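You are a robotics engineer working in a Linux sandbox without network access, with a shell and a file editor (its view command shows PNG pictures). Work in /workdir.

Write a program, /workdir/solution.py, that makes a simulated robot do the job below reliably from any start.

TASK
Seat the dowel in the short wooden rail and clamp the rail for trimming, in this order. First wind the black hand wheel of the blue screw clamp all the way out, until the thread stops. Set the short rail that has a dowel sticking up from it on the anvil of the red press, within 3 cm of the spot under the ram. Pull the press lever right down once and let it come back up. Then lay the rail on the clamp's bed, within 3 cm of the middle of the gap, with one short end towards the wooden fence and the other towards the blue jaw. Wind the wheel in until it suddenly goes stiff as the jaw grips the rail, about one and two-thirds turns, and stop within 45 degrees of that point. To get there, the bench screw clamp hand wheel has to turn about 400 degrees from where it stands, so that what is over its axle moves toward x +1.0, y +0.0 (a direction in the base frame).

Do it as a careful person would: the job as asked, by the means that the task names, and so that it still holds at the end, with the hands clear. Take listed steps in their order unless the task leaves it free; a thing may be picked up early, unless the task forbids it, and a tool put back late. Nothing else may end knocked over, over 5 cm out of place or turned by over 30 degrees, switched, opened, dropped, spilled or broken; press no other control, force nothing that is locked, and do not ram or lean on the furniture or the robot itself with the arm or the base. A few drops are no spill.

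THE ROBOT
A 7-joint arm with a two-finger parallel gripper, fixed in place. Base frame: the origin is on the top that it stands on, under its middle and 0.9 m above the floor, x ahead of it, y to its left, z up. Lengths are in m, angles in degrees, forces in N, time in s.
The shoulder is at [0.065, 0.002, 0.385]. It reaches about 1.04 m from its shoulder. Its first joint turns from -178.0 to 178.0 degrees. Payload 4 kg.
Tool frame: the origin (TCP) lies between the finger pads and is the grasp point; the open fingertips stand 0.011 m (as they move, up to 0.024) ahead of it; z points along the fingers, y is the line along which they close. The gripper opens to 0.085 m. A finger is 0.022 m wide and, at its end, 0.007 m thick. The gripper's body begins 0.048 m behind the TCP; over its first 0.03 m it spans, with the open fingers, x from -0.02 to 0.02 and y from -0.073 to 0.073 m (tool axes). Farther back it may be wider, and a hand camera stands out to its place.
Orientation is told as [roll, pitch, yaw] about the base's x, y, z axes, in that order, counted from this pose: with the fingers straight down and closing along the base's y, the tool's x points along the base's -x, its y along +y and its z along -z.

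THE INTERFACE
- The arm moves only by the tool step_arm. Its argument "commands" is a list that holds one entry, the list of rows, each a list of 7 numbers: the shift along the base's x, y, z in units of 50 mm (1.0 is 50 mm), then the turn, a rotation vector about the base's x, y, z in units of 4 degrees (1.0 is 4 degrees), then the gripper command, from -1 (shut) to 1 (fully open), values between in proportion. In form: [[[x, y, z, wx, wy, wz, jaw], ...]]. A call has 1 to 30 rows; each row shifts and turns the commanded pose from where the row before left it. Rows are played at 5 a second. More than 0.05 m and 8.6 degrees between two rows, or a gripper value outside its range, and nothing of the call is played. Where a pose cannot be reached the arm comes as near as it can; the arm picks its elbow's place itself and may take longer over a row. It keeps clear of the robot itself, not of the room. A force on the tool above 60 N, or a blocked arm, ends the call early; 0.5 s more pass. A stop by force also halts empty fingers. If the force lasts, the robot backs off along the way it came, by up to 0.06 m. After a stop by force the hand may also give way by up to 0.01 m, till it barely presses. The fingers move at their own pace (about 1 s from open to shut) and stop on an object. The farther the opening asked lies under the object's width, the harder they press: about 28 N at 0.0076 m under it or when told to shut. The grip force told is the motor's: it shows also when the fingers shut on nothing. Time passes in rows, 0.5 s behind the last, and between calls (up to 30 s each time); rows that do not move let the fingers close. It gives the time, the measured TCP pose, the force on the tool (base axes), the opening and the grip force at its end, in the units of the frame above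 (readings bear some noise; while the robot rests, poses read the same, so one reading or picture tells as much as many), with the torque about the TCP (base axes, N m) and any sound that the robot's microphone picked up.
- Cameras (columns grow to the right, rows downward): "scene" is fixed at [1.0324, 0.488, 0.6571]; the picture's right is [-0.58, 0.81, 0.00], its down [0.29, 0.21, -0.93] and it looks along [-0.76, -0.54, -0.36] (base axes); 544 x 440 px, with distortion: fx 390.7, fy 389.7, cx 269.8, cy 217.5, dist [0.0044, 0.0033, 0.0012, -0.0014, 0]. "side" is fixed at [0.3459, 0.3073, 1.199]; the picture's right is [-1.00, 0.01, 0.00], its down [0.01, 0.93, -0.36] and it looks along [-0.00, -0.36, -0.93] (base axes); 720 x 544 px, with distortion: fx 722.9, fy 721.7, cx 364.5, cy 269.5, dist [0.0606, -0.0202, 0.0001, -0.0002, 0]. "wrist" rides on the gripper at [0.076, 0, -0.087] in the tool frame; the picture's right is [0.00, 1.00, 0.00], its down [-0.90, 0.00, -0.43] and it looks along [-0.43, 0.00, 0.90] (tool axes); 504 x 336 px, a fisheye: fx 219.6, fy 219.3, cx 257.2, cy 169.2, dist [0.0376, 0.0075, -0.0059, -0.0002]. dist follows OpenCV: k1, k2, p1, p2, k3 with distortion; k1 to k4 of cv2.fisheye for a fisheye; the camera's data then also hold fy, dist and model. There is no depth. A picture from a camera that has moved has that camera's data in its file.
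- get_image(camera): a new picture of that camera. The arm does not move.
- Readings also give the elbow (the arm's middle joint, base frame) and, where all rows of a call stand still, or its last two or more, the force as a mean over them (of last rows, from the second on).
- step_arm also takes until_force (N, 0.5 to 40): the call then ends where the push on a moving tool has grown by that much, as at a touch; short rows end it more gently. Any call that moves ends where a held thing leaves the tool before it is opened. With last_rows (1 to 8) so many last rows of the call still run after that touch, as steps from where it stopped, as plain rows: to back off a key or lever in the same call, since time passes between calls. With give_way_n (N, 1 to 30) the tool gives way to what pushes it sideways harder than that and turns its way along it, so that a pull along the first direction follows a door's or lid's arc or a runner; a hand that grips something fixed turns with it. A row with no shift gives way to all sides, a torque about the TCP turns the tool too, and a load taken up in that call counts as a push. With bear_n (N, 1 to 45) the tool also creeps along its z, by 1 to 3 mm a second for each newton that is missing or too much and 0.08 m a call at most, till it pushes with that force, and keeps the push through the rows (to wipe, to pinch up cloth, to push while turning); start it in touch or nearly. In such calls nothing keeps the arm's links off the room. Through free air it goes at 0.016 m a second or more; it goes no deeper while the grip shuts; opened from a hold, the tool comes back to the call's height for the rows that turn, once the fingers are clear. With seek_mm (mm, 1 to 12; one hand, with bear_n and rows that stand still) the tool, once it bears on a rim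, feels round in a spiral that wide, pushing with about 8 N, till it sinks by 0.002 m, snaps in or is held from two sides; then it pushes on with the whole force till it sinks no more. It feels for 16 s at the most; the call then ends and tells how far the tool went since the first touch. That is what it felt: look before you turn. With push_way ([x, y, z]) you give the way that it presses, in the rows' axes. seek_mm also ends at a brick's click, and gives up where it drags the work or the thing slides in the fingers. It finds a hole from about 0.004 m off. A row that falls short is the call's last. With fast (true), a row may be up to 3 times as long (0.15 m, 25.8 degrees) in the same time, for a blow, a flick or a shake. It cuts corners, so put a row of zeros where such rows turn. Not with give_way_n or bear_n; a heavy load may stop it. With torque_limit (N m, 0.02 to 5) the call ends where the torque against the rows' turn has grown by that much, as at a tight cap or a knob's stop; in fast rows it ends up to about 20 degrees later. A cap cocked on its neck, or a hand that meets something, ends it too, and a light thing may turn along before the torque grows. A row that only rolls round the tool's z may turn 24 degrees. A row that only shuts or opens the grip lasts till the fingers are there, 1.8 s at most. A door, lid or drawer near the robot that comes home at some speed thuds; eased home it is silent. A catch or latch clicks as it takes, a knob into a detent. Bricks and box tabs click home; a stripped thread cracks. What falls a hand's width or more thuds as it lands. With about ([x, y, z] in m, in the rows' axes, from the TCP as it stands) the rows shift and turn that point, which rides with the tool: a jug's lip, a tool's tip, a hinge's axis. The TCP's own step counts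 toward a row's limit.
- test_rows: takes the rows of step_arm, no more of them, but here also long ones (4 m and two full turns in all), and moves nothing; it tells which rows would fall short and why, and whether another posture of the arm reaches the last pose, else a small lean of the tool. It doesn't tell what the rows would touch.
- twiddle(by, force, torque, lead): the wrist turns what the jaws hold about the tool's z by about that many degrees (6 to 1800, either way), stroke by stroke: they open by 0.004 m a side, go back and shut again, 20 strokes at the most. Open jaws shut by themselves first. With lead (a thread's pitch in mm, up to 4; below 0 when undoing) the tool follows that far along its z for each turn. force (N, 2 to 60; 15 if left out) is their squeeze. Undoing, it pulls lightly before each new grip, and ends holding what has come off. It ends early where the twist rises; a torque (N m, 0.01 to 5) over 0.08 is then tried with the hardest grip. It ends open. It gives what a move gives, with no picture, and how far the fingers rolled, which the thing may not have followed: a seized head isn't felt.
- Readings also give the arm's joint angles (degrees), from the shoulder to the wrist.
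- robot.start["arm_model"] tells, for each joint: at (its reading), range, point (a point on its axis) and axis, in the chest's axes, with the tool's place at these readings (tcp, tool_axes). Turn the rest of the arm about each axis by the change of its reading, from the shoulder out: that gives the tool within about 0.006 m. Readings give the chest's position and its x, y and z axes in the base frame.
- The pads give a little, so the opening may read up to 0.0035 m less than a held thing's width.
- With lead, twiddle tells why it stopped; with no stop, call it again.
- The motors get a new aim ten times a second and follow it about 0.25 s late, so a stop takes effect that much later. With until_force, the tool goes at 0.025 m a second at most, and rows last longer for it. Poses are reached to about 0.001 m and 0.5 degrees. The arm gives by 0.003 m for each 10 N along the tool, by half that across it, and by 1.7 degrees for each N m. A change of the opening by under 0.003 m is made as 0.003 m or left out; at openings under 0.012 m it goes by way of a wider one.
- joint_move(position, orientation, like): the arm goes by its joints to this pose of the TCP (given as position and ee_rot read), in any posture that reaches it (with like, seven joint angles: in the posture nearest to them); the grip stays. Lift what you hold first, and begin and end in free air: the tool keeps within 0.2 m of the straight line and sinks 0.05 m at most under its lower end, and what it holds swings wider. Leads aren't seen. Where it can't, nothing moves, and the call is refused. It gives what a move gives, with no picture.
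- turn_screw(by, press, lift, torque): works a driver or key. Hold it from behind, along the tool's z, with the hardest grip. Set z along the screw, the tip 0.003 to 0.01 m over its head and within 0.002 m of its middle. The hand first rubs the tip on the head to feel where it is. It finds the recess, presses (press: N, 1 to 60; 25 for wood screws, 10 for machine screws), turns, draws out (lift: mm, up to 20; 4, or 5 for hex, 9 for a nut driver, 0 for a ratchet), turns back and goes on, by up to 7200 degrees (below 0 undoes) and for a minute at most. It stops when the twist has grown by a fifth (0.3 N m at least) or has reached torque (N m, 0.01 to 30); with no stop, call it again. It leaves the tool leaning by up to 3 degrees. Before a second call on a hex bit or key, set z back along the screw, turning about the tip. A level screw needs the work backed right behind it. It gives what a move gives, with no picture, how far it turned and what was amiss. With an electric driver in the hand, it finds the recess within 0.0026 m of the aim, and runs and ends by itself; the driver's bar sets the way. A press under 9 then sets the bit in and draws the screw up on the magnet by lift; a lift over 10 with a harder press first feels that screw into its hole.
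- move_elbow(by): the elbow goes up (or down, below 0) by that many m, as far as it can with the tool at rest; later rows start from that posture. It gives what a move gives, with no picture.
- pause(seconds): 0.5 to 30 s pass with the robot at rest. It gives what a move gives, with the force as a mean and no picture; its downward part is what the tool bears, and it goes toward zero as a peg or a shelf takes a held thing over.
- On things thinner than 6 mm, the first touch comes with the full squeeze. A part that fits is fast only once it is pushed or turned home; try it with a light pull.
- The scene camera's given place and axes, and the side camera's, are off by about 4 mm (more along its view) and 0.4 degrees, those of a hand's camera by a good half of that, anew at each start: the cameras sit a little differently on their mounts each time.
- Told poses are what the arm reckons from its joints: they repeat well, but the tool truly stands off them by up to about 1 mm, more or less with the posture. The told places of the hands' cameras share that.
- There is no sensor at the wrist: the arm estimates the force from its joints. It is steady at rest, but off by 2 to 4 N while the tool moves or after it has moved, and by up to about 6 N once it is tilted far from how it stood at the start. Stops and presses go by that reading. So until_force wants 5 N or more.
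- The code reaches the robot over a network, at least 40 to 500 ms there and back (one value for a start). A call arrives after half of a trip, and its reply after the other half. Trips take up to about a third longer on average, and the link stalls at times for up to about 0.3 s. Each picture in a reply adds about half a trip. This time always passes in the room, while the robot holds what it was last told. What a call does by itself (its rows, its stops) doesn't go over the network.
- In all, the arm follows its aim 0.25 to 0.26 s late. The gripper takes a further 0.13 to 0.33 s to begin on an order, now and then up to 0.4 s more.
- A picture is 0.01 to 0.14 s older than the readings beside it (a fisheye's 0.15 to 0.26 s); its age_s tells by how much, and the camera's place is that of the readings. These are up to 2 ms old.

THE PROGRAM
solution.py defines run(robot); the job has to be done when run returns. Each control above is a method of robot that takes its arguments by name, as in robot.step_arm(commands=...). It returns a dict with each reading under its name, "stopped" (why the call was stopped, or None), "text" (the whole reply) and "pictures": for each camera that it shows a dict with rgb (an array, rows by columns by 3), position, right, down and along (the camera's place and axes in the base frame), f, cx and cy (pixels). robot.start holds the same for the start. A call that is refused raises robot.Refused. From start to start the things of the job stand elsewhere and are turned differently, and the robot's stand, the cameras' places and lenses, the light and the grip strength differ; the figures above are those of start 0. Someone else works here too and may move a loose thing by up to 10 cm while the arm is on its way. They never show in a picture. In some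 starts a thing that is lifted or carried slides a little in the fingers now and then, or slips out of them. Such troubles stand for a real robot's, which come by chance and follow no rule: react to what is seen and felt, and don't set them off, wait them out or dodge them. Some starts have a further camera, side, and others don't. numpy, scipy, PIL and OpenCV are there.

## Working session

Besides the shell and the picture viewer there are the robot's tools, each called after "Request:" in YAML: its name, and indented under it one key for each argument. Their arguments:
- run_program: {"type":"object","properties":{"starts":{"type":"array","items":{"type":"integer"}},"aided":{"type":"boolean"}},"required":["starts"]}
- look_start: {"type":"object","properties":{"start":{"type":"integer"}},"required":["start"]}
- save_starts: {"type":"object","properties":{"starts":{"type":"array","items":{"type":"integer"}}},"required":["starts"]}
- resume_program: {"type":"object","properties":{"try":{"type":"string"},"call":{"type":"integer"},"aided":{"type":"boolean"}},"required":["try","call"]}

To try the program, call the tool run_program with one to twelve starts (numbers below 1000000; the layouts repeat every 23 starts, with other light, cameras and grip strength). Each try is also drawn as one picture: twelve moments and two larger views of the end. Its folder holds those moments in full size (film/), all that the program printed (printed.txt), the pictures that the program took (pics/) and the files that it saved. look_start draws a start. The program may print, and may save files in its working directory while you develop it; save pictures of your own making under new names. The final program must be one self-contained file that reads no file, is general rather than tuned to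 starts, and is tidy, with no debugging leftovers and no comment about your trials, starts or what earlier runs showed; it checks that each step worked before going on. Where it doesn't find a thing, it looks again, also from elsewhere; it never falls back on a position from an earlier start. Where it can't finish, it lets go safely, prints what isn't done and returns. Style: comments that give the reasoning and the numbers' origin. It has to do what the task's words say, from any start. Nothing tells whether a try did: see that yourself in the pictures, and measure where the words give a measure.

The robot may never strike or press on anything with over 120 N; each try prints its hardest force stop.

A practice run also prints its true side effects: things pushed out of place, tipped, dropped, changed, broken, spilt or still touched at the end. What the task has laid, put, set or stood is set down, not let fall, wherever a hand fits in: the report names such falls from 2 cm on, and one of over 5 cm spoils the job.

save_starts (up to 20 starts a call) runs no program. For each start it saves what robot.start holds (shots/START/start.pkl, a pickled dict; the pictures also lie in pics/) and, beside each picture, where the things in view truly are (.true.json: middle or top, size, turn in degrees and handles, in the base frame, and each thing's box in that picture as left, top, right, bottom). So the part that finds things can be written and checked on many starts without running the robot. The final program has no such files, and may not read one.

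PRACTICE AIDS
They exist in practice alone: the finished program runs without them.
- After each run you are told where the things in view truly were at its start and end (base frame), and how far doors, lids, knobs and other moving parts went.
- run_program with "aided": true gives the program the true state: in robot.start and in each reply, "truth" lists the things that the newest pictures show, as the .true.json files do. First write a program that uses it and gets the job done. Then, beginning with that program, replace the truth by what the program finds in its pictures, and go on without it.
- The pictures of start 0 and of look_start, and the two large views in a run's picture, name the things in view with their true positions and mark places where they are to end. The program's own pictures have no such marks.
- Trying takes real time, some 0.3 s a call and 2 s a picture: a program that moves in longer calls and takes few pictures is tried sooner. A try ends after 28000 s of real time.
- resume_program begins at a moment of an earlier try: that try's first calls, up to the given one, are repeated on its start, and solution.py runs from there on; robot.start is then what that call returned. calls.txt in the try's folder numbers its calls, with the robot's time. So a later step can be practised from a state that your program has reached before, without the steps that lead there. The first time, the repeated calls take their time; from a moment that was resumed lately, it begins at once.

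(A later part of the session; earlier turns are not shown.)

View /workdir/runs/009_start0/film.png

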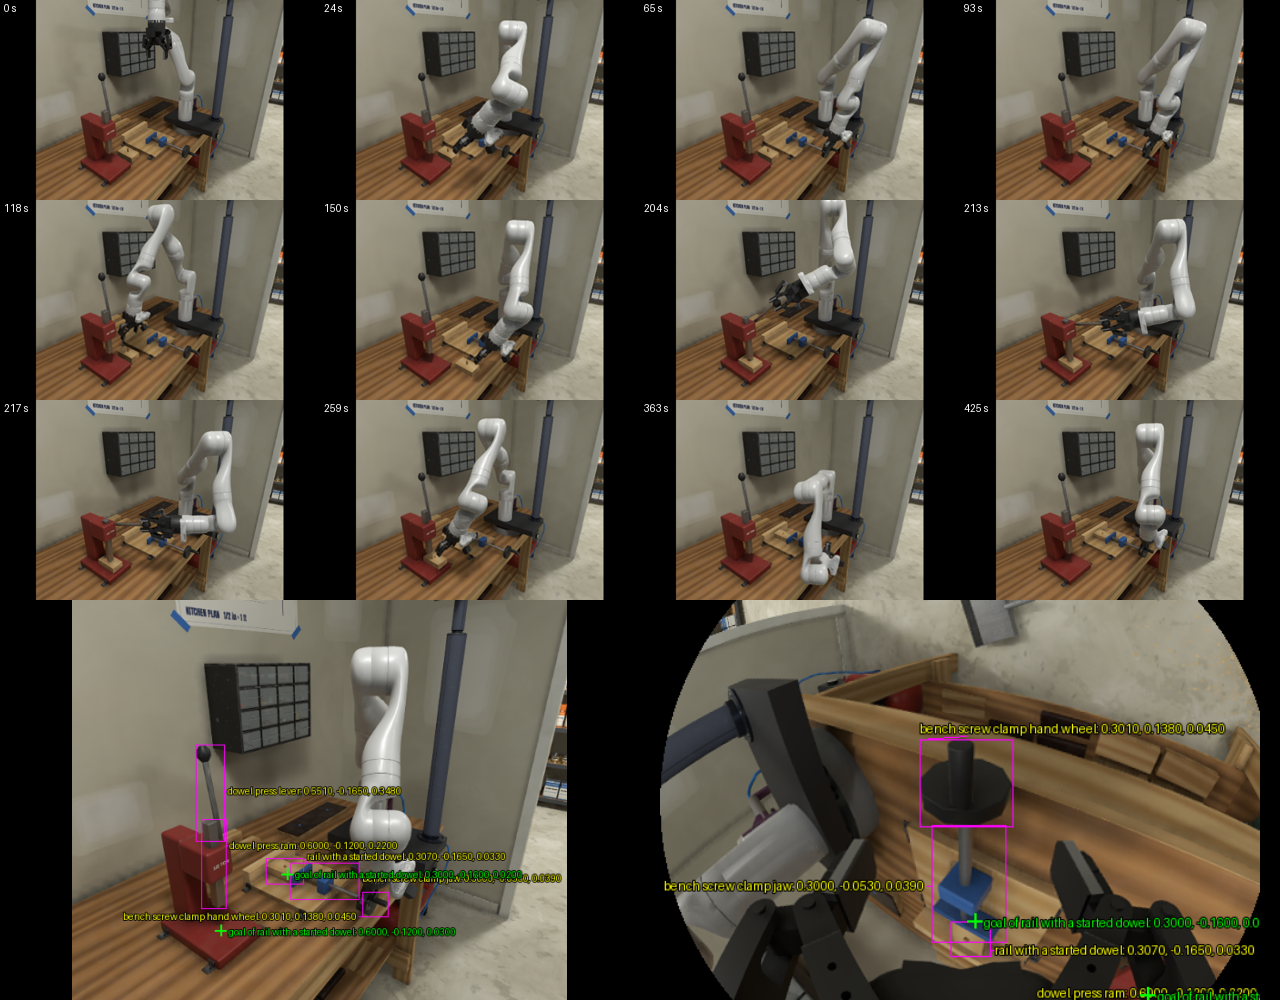

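```bash
cd /workdir/dev && wc -l src/*.py patch.py && cat src/a_geo.py src/b_vis.py
```

```text
  219 src/a_geo.py
  271 src/b_vis.py
  130 src/c_arm.py
  415 src/d_job.py
   35 patch.py
 1070 total
"""Seat the dowel in the short rail with the press, then clamp the rail for trimming.

The wrist camera finds the clamp, the press and the rail by fitting block models of them to the
edges in its pictures. The same models tell which grips and paths are clear. Lengths are in m,
angles in degrees, forces in N. A pose is a 4 x 4 matrix in the base frame unless said otherwise.
"""
from collections import namedtuple
from itertools import product

import cv2
import numpy as np
from numpy.linalg import inv, norm
from scipy.spatial.transform import Rotation


class Unfinished(Exception):
    """A step of the job cannot be done."""


# ---------------------------------------------------------------------------------------- poses

def shift(x=0.0, y=0.0, z=0.0):
    pose = np.eye(4)
    pose[:3, 3] = x, y, z
    return pose


def spin(vector):
    """The turn by a rotation vector."""
    pose = np.eye(4)
    pose[:3, :3] = cv2.Rodrigues(np.radians(np.asarray(vector, float)))[0]
    return pose


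def turn(axis, angle):
    return spin(angle * np.eye(3)["xyz".index(axis)])


def flat(x, y, yaw, z=0.0):
    return shift(x, y, z) @ turn("z", yaw)


def apply(pose, points):
    return np.asarray(points) @ pose[:3, :3].T + pose[:3, 3]


def heading(pose):
    return np.degrees(np.arctan2(pose[1, 0], pose[0, 0]))


def wrap(angle, period=360.0):
    return (angle + period / 2) % period - period / 2


def difference(start, end):
    """The shift and the rotation vector, in base axes, that lead from one pose to another."""
    rotation = Rotation.from_matrix(end[:3, :3] @ start[:3, :3].T)
    return end[:3, 3] - start[:3, 3], rotation.as_rotvec(degrees=True)


def apart(start, end):
    """The distance and the angle between two poses."""
    return tuple(norm(part) for part in difference(start, end))


def steps(poses, length, angle):
    """Poses along the straight lines through the given ones, no farther apart than asked."""
    path = []
    for start, end in zip(poses, poses[1:]):
        move, rotation = difference(start, end)
        count = max(1, int(np.ceil(max(norm(move) / length, norm(rotation) / angle) - 1e-6)))
        for share in np.arange(1, count + 1) / count:
            pose = spin(share * rotation) @ start
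            pose[:3, 3] = start[:3, 3] + share * move
            path.append(pose)
    return path


def hand(x, y, z, lean=0.0):
    """The tool at a point of some frame: fingers down and closing along x, camera on the +y side,
    and the wrist leaning over towards +y."""
    fingers_down = np.array([[0.0, 1, 0, 0], [1, 0, 0, 0], [0, 0, -1, 0], [0, 0, 0, 1]])
    return shift(x, y, z) @ turn("x", -lean) @ fingers_down


# --------------------------------------------------------------------------------------- models
# Sizes were measured by triangulation in wrist pictures and are good to about 1 mm.

# A block with rounded edges. Its colour names the contrast by which its edges are looked for.
Part = namedtuple("Part", "pose half bevel colour")

RAIL_WIDTH, RAIL_LENGTH, RAIL_HEIGHT = 0.06, 0.11, 0.03
DOWEL_RADIUS, DOWEL_STARTED, DOWEL_SEATED = 0.005, 0.022, 0.006  # heights over the rail
BED_TOP, ANVIL_TOP = 0.018, 0.03
AXLE_HEIGHT = 0.042
OPEN_GAP = 0.1233           # from the fence to the jaw with the wheel right out
LEAD = 0.008 / 360          # the jaw's travel for each degree of the wheel
JAW_TO_WHEEL = 0.2436       # from the jaw's face to the middle of the wheel's rim
WHEEL_WIDTH = 0.071         # across the flats of its ten-sided rim
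LEVER_LENGTH = 0.233        # from the pivot to the middle of the knob
LEVER_REST = 8.3            # it leans back by this much at rest


def block(frame, xs, ys, zs, colour=None, bevel=0.0):
    """A block between these limits; a single number is a half width about zero."""
    low, high = np.array([s if np.ndim(s) else (-s, s) for s in (xs, ys, zs)]).T
    return Part(frame @ shift(*(low + high) / 2), (high - low) / 2, bevel, colour)


def bolt_tabs(frame, side, ys):
    """The steel angles that hold a fixture down: a foot with a bolt, and an upright."""
    return [block(frame @ shift(sign * (side + out), y), half, 0.011, (0, top))
            for sign, y in product((-1, 1), ys)
            for out, half, top in ((0.011, 0.011, 0.01), (0.002, 0.002, 0.022))]


def gap_at(wheel):
    return OPEN_GAP - LEAD * wheel


def wheel_frame(clamp, wheel):
    """The middle of the hand wheel, wound in by so many degrees from its outer stop."""
    return clamp @ shift(0, gap_at(wheel) + JAW_TO_WHEEL, AXLE_HEIGHT)


def clamp_parts(clamp, wheel):
    """The clamp's frame lies on the bench under the fence's face, with y along the screw."""
    jaw, hub = clamp @ shift(y=gap_at(wheel)), wheel_frame(clamp, wheel)
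    return [block(jaw, 0.05, (0, 0.012), (0.02, 0.056), "blue", 0.002),
            block(clamp, 0.025, (0.19, 0.22), (0.01, 0.066), "blue", 0.003),         # nut
            block(clamp, 0.11, (-0.03, 0.23), (0, BED_TOP), "wood"),
            block(clamp, 0.11, (-0.03, 0), (BED_TOP, 0.06), "wood"),                 # fence
            block(hub, 0.007, (0.012 - JAW_TO_WHEEL, 0), 0.007, "steel", 0.007),     # screw
            block(hub, 0.037, 0.008, 0.037),                                         # rim
            block(hub, 0.034, (0, 0.052), 0.034),                                    # peg's sweep
            *bolt_tabs(clamp, 0.11, (-0.005, 0.205))]


def lever_frame(press, angle):
    """The lever's pivot, with z along the lever when it is pulled down by this angle."""
    return press @ shift(-0.05, -0.03, 0.23) @ turn("x", LEVER_REST - angle)


def press_parts(press):
    """The press's frame lies on the bench under the ram, with y towards its open front."""
    lever = lever_frame(press, 0)
    return [block(press, 0.07, (-0.16, 0.07), (0, ANVIL_TOP), "red", 0.005),
            block(press, 0.03, (-0.16, -0.085), (0.02, 0.27), "red", 0.006),         # column
            block(press, 0.035, (-0.085, 0.025), (0.19, 0.27), "red", 0.006),        # head
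            block(press, 0.0125, 0.0125, (0.11, 0.33)),                              # ram
            block(lever, 0.015, 0.016, 0.016),                                       # hub
            block(lever, 0.0075, 0.0075, (0, LEVER_LENGTH), None, 0.0075),
            block(lever @ shift(z=LEVER_LENGTH), 0.016, 0.016, 0.018),               # knob
            *bolt_tabs(press, 0.07, (-0.135, 0.045))]


def rail_parts(rail, dowel):
    """The rail's frame lies in the middle of its underside, with y along its length."""
    return [block(rail, RAIL_WIDTH / 2, RAIL_LENGTH / 2, (0, RAIL_HEIGHT), "wood"),
            block(rail @ shift(z=RAIL_HEIGHT), DOWEL_RADIUS, DOWEL_RADIUS, (0, dowel))]


def finger_parts(opening):
    """The gripper's front in the tool frame, after the sizes given for it. The fingers swing on
    links of 0.057 m, which takes their tips from 0.011 m ahead to 0.024 m as they shut."""
    face = opening / 2
    tip = np.sqrt(0.057 ** 2 - (face - 0.005) ** 2) - 0.032
    parts = [block(np.eye(4), 0.02, 0.03, (-0.078, -0.062))]
    for side in (np.eye(4), turn("z", 180)):
        parts += [block(side, 0.011, (face, face + 0.008), (tip - 0.036, tip)),
                  block(side, 0.016, (face - 0.002, face + 0.024), (-0.048, tip - 0.036)),
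                  block(side, 0.02, (0.6 * face, 0.073), (-0.078, -0.048))]
    return parts


# Behind the fingers: the gripper's housing, the camera, and the module over the camera.
HAND_BODY = [block(np.eye(4), (-0.056, 0.04), 0.04, (-0.14, -0.078)),
             block(np.eye(4), (0.04, 0.105), 0.022, (-0.13, -0.075)),
             block(np.eye(4), (-0.045, 0.085), 0.046, (-0.19, -0.14))]

# What the arm stands on: its plate, its own column and the mast beside it.
STAND = [block(np.eye(4), (-0.1, 0.12), (-0.127, 0.22), (0, 0.095)),
         block(shift(0.06), 0.05, 0.05, (0, 0.3), None, 0.05),
         block(shift(-0.062, 0.177), 0.03, 0.03, (0, 1.2), None, 0.03)]


def skin(parts, spacing):
    """Points all over the surfaces of these parts."""
    points = []
    for part in parts:
        ticks = [np.linspace(-h, h, 1 + int(np.ceil(2 * h / spacing))) for h in part.half]
        grid = np.stack(np.meshgrid(*ticks), -1).reshape(-1, 3)
        points.append(apply(part.pose, grid[np.isclose(abs(grid), part.half).any(1)]))
    return np.vstack(points)


def distances(points, parts):
    """How far each point is from the nearest of these parts; below zero inside one."""
    nearest = np.full(len(points), np.inf)
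    for part in parts:
        beyond = abs(apply(inv(part.pose), points)) - part.half + part.bevel
        signed = norm(np.maximum(beyond, 0), axis=1) + np.minimum(beyond.max(1), 0)
        nearest = np.minimum(nearest, signed - part.bevel)
    return nearest


def hidden(points, eye, parts):
    """Which points have one of these parts between them and the eye."""
    result = np.zeros(len(points), bool)
    for part in parts:
        into = inv(part.pose)
        start = apply(into, points)
        ray = apply(into, eye) - start + 1e-12
        limits = np.stack([(-part.half - start) / ray, (part.half - start) / ray])
        enter, leave = limits.min(0).max(1), limits.max(0).min(1)
        result |= (enter < leave) & (leave > 0.01) & (enter < 1)
    return result


# --------------------------------------------------------------------------------------- vision

# Mixes of red, green and blue that are higher on a part than on what lies around it. Pale wood
# is both brighter and less orange than the bench. The mixes are linear, so that a blurred edge
# is steepest where it truly lies.
CONTRAST = {"blue": (-0.6, 0.0, 0.6), "steel": (-0.6, 0.0, 0.6), "red": (0.7, -1.4, 0.7),
            "wood": (-1.0, 2.0, 0.0)}
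CLEAR_EDGE = 0.08   # a step over 2 px, as a share of the brightness; the grain makes about 0.02


class View:
    """A wrist picture, with the camera's pose and the part of it that the hand leaves free."""

    def __init__(self, picture, tool, opening, mount):
        self.rgb = cv2.GaussianBlur(picture["rgb"].astype(np.float32), (0, 0), 0.7)
        self.told = np.eye(4)
        self.told[:3] = np.transpose([picture[k] for k in ("right", "down", "along", "position")])
        self.pose = self.told @ mount
        self.focal = np.array([picture["f"], picture["fy"]])
        self.centre = np.array([picture["cx"], picture["cy"]])
        self.distortion = np.r_[picture["dist"][3::-1], 1.0]
        rows, columns = self.rgb.shape[:2]
        free = np.zeros((rows, columns), np.uint8)
        cv2.circle(free, (columns // 2, rows // 2), columns // 2 - 4, 1, -1)  # the lens's circle
        for part in finger_parts(opening):
            outline = self.pixels(apply(tool, skin([part], 0.02)))
            cv2.fillConvexPoly(free, cv2.convexHull(outline.round().astype(np.int32)), 0)
        self.free = cv2.erode(free, np.ones((7, 7)), borderValue=0).astype(np.float32)

    @property
    def eye(self):
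        return self.pose[:3, 3]

    def pixels(self, points, pose=None):
        """Where points show, by OpenCV's fisheye model."""
        local = apply(inv(self.pose if pose is None else pose), points)
        across = norm(local[..., :2], axis=-1, keepdims=True) + 1e-12
        angle = np.arctan2(across, local[..., 2:])
        bent = angle * np.polyval(self.distortion, np.minimum(angle, 1.4) ** 2)
        return local[..., :2] / across * bent * self.focal + self.centre

    def read(self, pixels):
        """The colours at a two-dimensional array of pixels, and whether each is free."""
        pixels = pixels.astype(np.float32)
        return (cv2.remap(self.rgb, pixels, None, cv2.INTER_LINEAR),
                cv2.remap(self.free, pixels, None, cv2.INTER_NEAREST) > 0)


def outline(part, eye):
    """Points every 6 mm on a part's outline as seen from the eye, in the part's frame, each with
    the edge's direction and the way out. A wooden top is lit better than its sides, so all of
    its edges show."""
    eye = apply(inv(part.pose), eye)
    rows = []
    for axis, signs in product(range(3), product((-1, 1), repeat=2)):
        along, side = np.eye(3)[axis], np.insert(signs, axis, 0)
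        corner = side * (part.half - part.bevel)
        out = np.cross(along, eye - corner)
        out *= np.sign(out @ side) / norm(out)
        if (out * side).min() < 0:
            if part.colour != "wood" or side[2] < 1:
                continue
            out = side * (1.0, 1.0, 0.0)
        length = part.half[axis] - part.bevel - 0.003
        for place in np.linspace(-length, length, max(0, int(length / 0.003))):
            rows.append((corner + part.bevel * out + place * along, along, out))
    return np.reshape(rows, (-1, 3, 3)).transpose(1, 0, 2)


# Edges found for a part: its points, where they show, the edges' normals there, how far off they
# are in px, and a weight from 0 to 1 for how clear each is.
Match = namedtuple("Match", "points pixels normals offsets weights")


def match(view, part, others, reach):
    """Look up to `reach` px to both sides of a part's outline for the edge that belongs to it."""
    local, along, out = outline(part, view.eye)
    points = apply(part.pose, local)
    pixels = view.pixels(points)
    tangents = view.pixels(apply(part.pose, local + 1e-4 * along)) - pixels
    tangents /= norm(tangents, axis=1, keepdims=True)
    normals = tangents[:, ::-1] * (1, -1)
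    outward = view.pixels(apply(part.pose, local + 1e-4 * out)) - pixels
    normals *= np.sign((normals * outward).sum(1, keepdims=True))
    ticks = np.arange(-reach - 1.5, reach + 1.6, 0.5)
    lines = pixels[:, None] + ticks[:, None] * normals[:, None]
    colours, free = zip(*(view.read(lines + k * tangents[:, None]) for k in (-1.5, 0, 1.5)))
    colours = np.mean(colours, 0)
    level = colours @ CONTRAST[part.colour]
    fall = (level[:, :-4] - level[:, 4:]) / (colours.mean((1, 2))[:, None] + 10)
    before, here, after = fall[:, :-2], fall[:, 1:-1], fall[:, 2:]
    ticks = ticks[3:-3]
    peaks = np.where((here > before) & (here >= after), here, 0).clip(0)
    best = np.arange(len(points)), (peaks * np.exp(-0.5 * (ticks / reach) ** 2)).argmax(1)
    curve = np.minimum((before - 2 * here + after)[best], -1e-9)
    offsets = ticks[best[1]] + (0.25 * (before - after)[best] / curve).clip(-0.5, 0.5)
    weights = np.minimum(peaks[best] / CLEAR_EDGE, 1) ** 2
    seen = free[1][:, len(ticks) // 2 + 3] & ~hidden(points, view.eye, others)
    weights *= free[1][best[0], best[1] + 3]
    found = Match(local, pixels + offsets[:, None] * normals, normals, offsets, weights)
    return Match(*(column[seen] for column in found))


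def matches(views, parts, others, reach):
    return [(view, index, match(view, part, parts[:index] + parts[index + 1:] + others, reach))
            for view in views for index, part in enumerate(parts) if part.colour]


def support(views, parts, others):
    """The share of the visible outline that lies on a clear edge, and how many points that is."""
    found = [m for _, _, m in matches(views, parts, others, 3)]
    hits = np.concatenate([m.weights * (abs(m.offsets) < 1.5) for m in found])
    return hits.sum() / max(len(hits), 1), len(hits)


def mount_error(values):
    return shift(*values[:3]) @ spin(values[3:])


def fit(views, build, guess, spread, others, reaches, calibrate=False):
    """Vary the values from which `build` makes parts until their outlines lie on the edges.

    `spread` says how far each value may be expected to lie from the guess. With `calibrate`, the
    last six values are the error of the camera's mount. Each round looks less far for edges, and
    points that miss by much count less and less, so that grain and shadows do not pull.
    """
    guess, spread = np.array(guess, float), np.array(spread, float)
    values = guess.copy()
    for reach in reaches:
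        found = matches(views, build(values), others, reach)
        weights = np.concatenate([m.weights for _, _, m in found])

        def misses(trial):
            parts, result = build(trial), []
            for view, index, m in found:
                pose = view.told @ mount_error(trial[-6:]) if calibrate else None
                shown = view.pixels(apply(parts[index].pose, m.points), pose)
                result.append(((shown - m.pixels) * m.normals).sum(1))
            return np.concatenate(result)

        miss = misses(values)
        slopes = np.transpose([misses(values + d) - miss for d in np.diag(0.01 * spread)]) / 0.01
        change = np.zeros(len(values))
        for scale in np.geomspace(reach, reach / 4, 6):
            weighted = slopes.T * weights / (1 + ((miss + slopes @ change) / scale) ** 2)
            change = -np.linalg.solve(weighted @ slopes + np.eye(len(values)),
                                      weighted @ miss + (values - guess) / spread)
        values += change * spread
        if calibrate:
            for view in views:
                view.pose = view.told @ mount_error(values[-6:])
    return values


def plan_grid(centre, half, cell, z=0.0):
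    """A square grid of points at one height, with x along its rows and y down its columns."""
    ticks = np.arange(-round(half / cell), round(half / cell) + 1) * cell
    x, y = np.meshgrid(centre[0] + ticks, centre[1] + ticks)
    return np.dstack([x, y, np.full_like(x, z)])


def mean_over(image, region):
    """The image's mean over a weighted region, for each place of the region's middle."""
    kernel = (region / max(region.sum(), 1e-9)).astype(np.float32)
    return cv2.filter2D(image.astype(np.float32), -1, kernel, borderType=cv2.BORDER_CONSTANT)


def search_fixture(views, build, colour, heights):
    """The rough x, y and yaw of a fixture anywhere in reach, from where its paint shows.

    A point can be inside a painted part only if it has that colour in every picture that shows
    it. At each height, the fixture's section is slid and turned over the map of such points.
    """
    cell, maps = 0.006, []
    for z in heights:
        grid = plan_grid((0.2, 0), 0.9, cell, z)
        painted, seen = np.ones(grid.shape[:2]), np.zeros(grid.shape[:2], bool)
        for view in views:
            colours, free = view.read(view.pixels(grid))
            share = colours @ CONTRAST[colour] / (colours.mean(2) + 10)  # paint has 0.3 and more
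            painted = np.minimum(painted, np.where(free, ((share - 0.1) / 0.15).clip(0, 1), 1))
            seen |= free
        maps.append(painted * seen)
    best = (-np.inf, None)
    for yaw in range(-180, 180, 5):
        parts = [part for part in build(flat(0, 0, yaw)) if part.colour == colour]
        score = 0
        for z, painted in zip(heights, maps):
            patch = plan_grid((0, 0), 0.25, cell, z)
            outside = distances(patch.reshape(-1, 3), parts).reshape(patch.shape[:2])
            score = score + (mean_over(painted, outside < 0.002)
                             - mean_over(painted, (outside > 0.006) & (outside < 0.03)))
        if score.max() > best[0]:
            best = score.max(), [*grid.reshape(-1, 3)[score.argmax(), :2], yaw]
    return best[0] / len(heights), best[1]


def search_rail(view, centre, half, floor, count):
    """The best places near a centre where a rectangle of the rail's size is paler than its
    surroundings on all four sides. A side that faces the camera may show its lower edge better
    than its upper one, so both are tried."""
    cell, found = 0.0025, []
    size = round(RAIL_LENGTH / cell), round(RAIL_WIDTH / cell)
    for yaw in range(0, 180, 6):
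        sides = []
        for z in (floor + RAIL_HEIGHT, floor):
            grid = apply(flat(*centre[:2], yaw), plan_grid((0, 0), half + 0.06, cell, z))
            colours, free = view.read(view.pixels(grid))
            pale = np.log(np.maximum(colours @ CONTRAST["wood"], 0) + 30)
            for axis, window in enumerate(((size[1] - 3, 2), (2, size[0] - 3))):
                rise = cv2.blur((np.roll(pale, -1, axis) - np.roll(pale, 1, axis)) * free, window)
                sides += [sign * np.roll(rise, sign * size[axis] // 2, axis) for sign in (1, -1)]
        sides = np.tanh(np.maximum(sides[:4], sides[4:]) / 0.1)
        score = sides.mean(0) + 0.5 * sides.min(0)
        score[norm(grid[..., :2] - centre[:2], axis=2) > half] = 0
        peaks = (score == cv2.dilate(score, np.ones((5, 5)))) & (score > 0.4)
        found += [(s, flat(*at[:2], yaw, floor)) for s, at in zip(score[peaks], grid[peaks])]
    best = []
    for _, pose in sorted(found, key=lambda item: -item[0]):
        if len(best) < count and all(apart(pose, other)[0] > 0.012 for other in best):
            best.append(pose)
    return best


def find_rail_in(view, centre, half, dowel, fixtures):
    """The rail's pose near a centre, or None."""
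    def free_pose(values):
        return flat(*values[:4]) @ spin((*values[4:], 0))

    def refined(rough, spread):
        guess = [*rough[:2, 3], heading(rough), rough[2, 3], 0, 0]
        pose = free_pose(fit([view], lambda v: rail_parts(free_pose(v), dowel), guess, spread,
                             fixtures, (6, 4, 2, 2)))
        body = skin(rail_parts(pose, dowel)[:1], 0.02)
        if min(distances(body, fixtures).min(), body[:, 2].min()) < -0.006:
            return 0.0, pose
        share, points = support([view], rail_parts(pose, dowel), fixtures)
        return share * min(1, points / 50), pose  # the top's outline alone has about 52 points

    def rests(pose):
        return pose[2, 3] == 0 or distances(pose[None, :3, 3], fixtures)[0] < 0.01

    rough = [pose for floor in (0.0, BED_TOP, ANVIL_TOP)
             for pose in search_rail(view, centre, half, floor, 4) if rests(pose)]
    # It nearly always lies level. If no level pose fits, it may rest askew on an edge.
    for spread in ((0.01, 0.01, 5, 1e-6, 1e-3, 1e-3), (0.01, 0.01, 5, 0.01, 10, 10)):
        quality, pose = max((refined(p, spread) for p in rough), key=lambda r: r[0],
                            default=(0, None))
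        if quality > 0.6:
            return pose
    return None


def wheel_angle(view, hub, guess):
    """The wheel's angle, within 70 of a guess, from the silhouette of its black crank peg. That
    is 0.008 m in radius, 0.026 m off the axle, and towards -x when the wheel is right out."""
    ring = np.array([turn("y", a)[:3, 0] for a in range(0, 360, 20)])

    def silhouette(frame, radius, ys):
        rims = np.vstack([radius * ring + (0, y, 0) for y in ys])
        outline = cv2.convexHull((16 * view.pixels(apply(frame, rims))).round().astype(np.int32))
        return cv2.fillConvexPoly(np.zeros(view.free.shape, np.uint8), outline, 1, shift=4) > 0

    brightest = view.rgb.max(2)
    black = np.median(brightest[silhouette(hub, 0.03, [0.008])])
    blackness = np.where(brightest < 1.5 * black + 12, 1, -1)
    blackness[silhouette(hub, 0.039, (-0.008, 0.008))] = 0
    return max(guess + np.arange(-70, 71, 2), key=lambda angle: blackness[
        silhouette(hub @ turn("y", -angle) @ shift(-0.026), 0.008, (0.008, 0.052))].sum())
```

```bash
cd /workdir/dev && cat src/c_arm.py patch.py build.sh
```

```text
# ------------------------------------------------------------------------------------------ arm

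# Link lengths from the arm's model; the small sideways offsets of its joints are left out.
SHOULDER = np.array([0.06, 0.0, 0.3847])
UPPER_ARM, FOREARM, WRIST_TO_TCP = 0.4208, 0.3144, 0.3095
LINK_RADIUS = 0.048
OPEN = 0.085
LEVEL_TOOL = np.diag([-1.0, 1, -1])  # the tool's axes where roll, pitch and yaw read zero

# The joints' ranges less a margin. The sixth is also kept off zero, where the wrist is singular.
JOINT_RANGES = np.array([(-170, 170), (-120, 120), (-1, 1), (12, 144), (-165, 165), (5, 112),
                         (-165, 165)])


def posture(tool):
    """The joint angles for a tool pose with the elbow straight up, where it is clear of the room,
    and points along the forearm and wrist. None if that is out of range."""
    wrist = apply(tool, (0, 0, -WRIST_TO_TCP))
    line = wrist - SHOULDER
    span = norm(line)
    bend = (span ** 2 - UPPER_ARM ** 2 - FOREARM ** 2) / (2 * UPPER_ARM * FOREARM)
    if abs(bend) > 1:
        return None
    lift = (span ** 2 + UPPER_ARM ** 2 - FOREARM ** 2) / (2 * UPPER_ARM * span)
    swing, tilt, bend = np.degrees([np.arctan2(line[1], line[0]),
                                    np.arccos(line[2] / span) - np.arccos(lift), np.arccos(bend)])
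    forearm = turn("z", swing) @ turn("y", tilt + bend)
    rest = inv(forearm) @ tool
    joints = np.array([swing, tilt, 0, bend, *np.degrees([-np.arctan2(rest[1, 2], rest[0, 2]),
                                                          np.arccos(np.clip(rest[2, 2], -1, 1)),
                                                          np.arctan2(rest[2, 1], rest[2, 0])])])
    if (joints < JOINT_RANGES[:, 0]).any() or (joints > JOINT_RANGES[:, 1]).any():
        return None
    links = np.vstack([np.linspace(wrist - FOREARM * forearm[:3, 2], wrist, 12),
                       np.linspace(wrist, apply(tool, (0, 0, -0.16)), 6)])
    return joints, links


def room(poses, opening, obstacles, load=()):
    """The least distance from the obstacles that the arm, the hand and its load (parts in the
    tool frame) keep on the straight lines through these poses. Below zero where it cannot go."""
    path = poses[:1] + steps(poses, 0.015, 6)
    postures = [posture(tool) for tool in path]
    if any(p is None for p in postures):
        return -1.0
    front, body = skin([*finger_parts(opening), *load], 0.014), skin(HAND_BODY, 0.02)
    # The housing and the links are known less well than the fingers, so they get 4 mm more.
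    groups = ((np.vstack([apply(tool, front) for tool in path]), 0.0),
              (np.vstack([apply(tool, body) for tool in path]), 0.004),
              (np.vstack([links for _, links in postures]), LINK_RADIUS + 0.004))
    return min(min(distances(points, obstacles).min(), points[:, 2].min()) - girth
               for points, girth in groups)


class Arm:
    """The robot's controls in terms of poses. Rows count from the commanded pose, so that is
    kept track of as `aim`."""

    def __init__(self, robot):
        self.robot, self.reading = robot, robot.start
        self.aim, self.opening = self.tool, OPEN

    @property
    def tool(self):
        pose = shift(*self.reading["position"])
        rotation = Rotation.from_euler("xyz", self.reading["ee_rot"], degrees=True)
        pose[:3, :3] = rotation.as_matrix() @ LEVEL_TOOL
        return pose

    @property
    def width(self):
        return self.reading["grip_width"]

    @property
    def force(self):
        return np.array(self.reading["force"])

    def follow(self, poses, speed=0.15, rate=35.0, **guards):
        """Go through the poses at so many m and degrees a second; tell why if it ends early."""
        path = steps([self.aim, *poses], speed / 5, rate / 5)
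        for first in range(0, len(path), 30):
            part, rows = [self.aim, *path[first:first + 30]], []
            for start, end in zip(part, part[1:]):
                move, rotation = difference(start, end)
                rows.append(np.r_[move / 0.05, rotation / 4, 2 * self.opening / OPEN - 1].tolist())
            self.reading = self.robot.step_arm(commands=[rows], **guards)
            if self.reading["stopped"]:
                self.aim = self.tool
                return self.reading["stopped"]
            self.aim = part[-1]
        return None

    def feel(self, poses):
        """Go slowly through the poses; tell whether it got there without touching anything.
        The force reading wanders by up to 6 N, so 12 N is taken for a touch."""
        stopped = self.follow(poses, speed=0.025, rate=15, until_force=12)
        return not stopped or apart(self.tool, poses[-1])[0] < 0.002

    def grip(self, opening):
        """Set the fingers and wait for them; a second row makes up for one that was cut short."""
        self.opening = opening
        if self.follow([self.aim]):
            self.follow([self.aim])

    def swing_to(self, pose):
        """Go by the joints to a pose, in the posture with the elbow up."""
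        reached = posture(pose)
        if reached is None:
            return False
        angles = Rotation.from_matrix(pose[:3, :3] @ LEVEL_TOOL).as_euler("xyz", degrees=True)
        try:
            self.reading = self.robot.joint_move(position=pose[:3, 3].tolist(),
                                                 orientation=angles.tolist(),
                                                 like=reached[0].tolist())
        except self.robot.Refused:
            return False
        self.aim = self.tool if self.reading["stopped"] else pose
        return not self.reading["stopped"]

    def raise_elbow(self):
        """Left to itself the elbow drifts sideways, towards the wall or into a joint's limit."""
        if abs(self.reading["joint angles"][2]) > 8:
            self.swing_to(self.aim)

    def picture(self):
        """A wrist picture at rest: the picture is up to 0.26 s old and the arm 0.25 s late."""
        self.reading = self.robot.pause(seconds=0.5)
        return self.robot.get_image(camera="wrist")["pictures"]["wrist"]




# ---- dev logging
_run = run
class _Log:
    def __init__(s, robot):
        s.robot = robot; s.start = robot.start; s.Refused = robot.Refused; s.n = 0
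    def __getattr__(s, name):
        f = getattr(s.robot, name)
        def call(**k):
            import sys
            r = f(**k); s.n += 1
            fr = sys._getframe(1); names = []
            while fr and len(names) < 3:
                if not fr.f_code.co_name.startswith('<'): names.append(fr.f_code.co_name)
                fr = fr.f_back
            if name == 'get_image':
                print(f'  #{s.n} pic', k['camera'], [(t['name'][-11:], t.get('now') if 'now' in t else (t.get('centre'), t.get('yaw'))) for t in r.get('truth', []) if any(w in t['name'] for w in ('wheel', 'dowel'))])
            elif name != 'pause':
                print(f'  #{s.n} {name[:5]}', '<'.join(names), r['clock'], r['position'], r['ee_rot'], 'F', r['force'], 'M', r['moment'], r['grip_width'], r['gripper_force'], [round(q) for q in r['joint angles']], r['stopped'] or '')
            return r
        return call
def _wrap(name):
    f = getattr(Job, name)
    def g(self, *a, **k):
        r = f(self, *a, **k)
        d = lambda P: None if P is None else (np.round(P[:3, 3], 4).tolist(), round(heading(P), 1), round(np.degrees(np.arccos(min(1, P[2, 2]))), 1))
        if name == 'survey': print('  ==', name, d(self.clamp), d(self.press), round(self.wheel), np.round(self.mount[:3, 3], 4))
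        if name == 'see_rail': print('  ==', name, r, d(self.rail))
        if name == 'read_wheel': print('  ==', name, round(self.wheel))
        return r
    setattr(Job, name, g)
for _n in ('survey', 'see_rail', 'read_wheel'): _wrap(_n)
def run(robot):
    _run(_Log(robot))
cd /workdir/dev; cat src/*.py > ../solution.py; [ "$1" = clean ] || cat ${1:-patch.py} >> ../solution.py; python3 -m py_compile ../solution.py; wc -l ../solution.py
```

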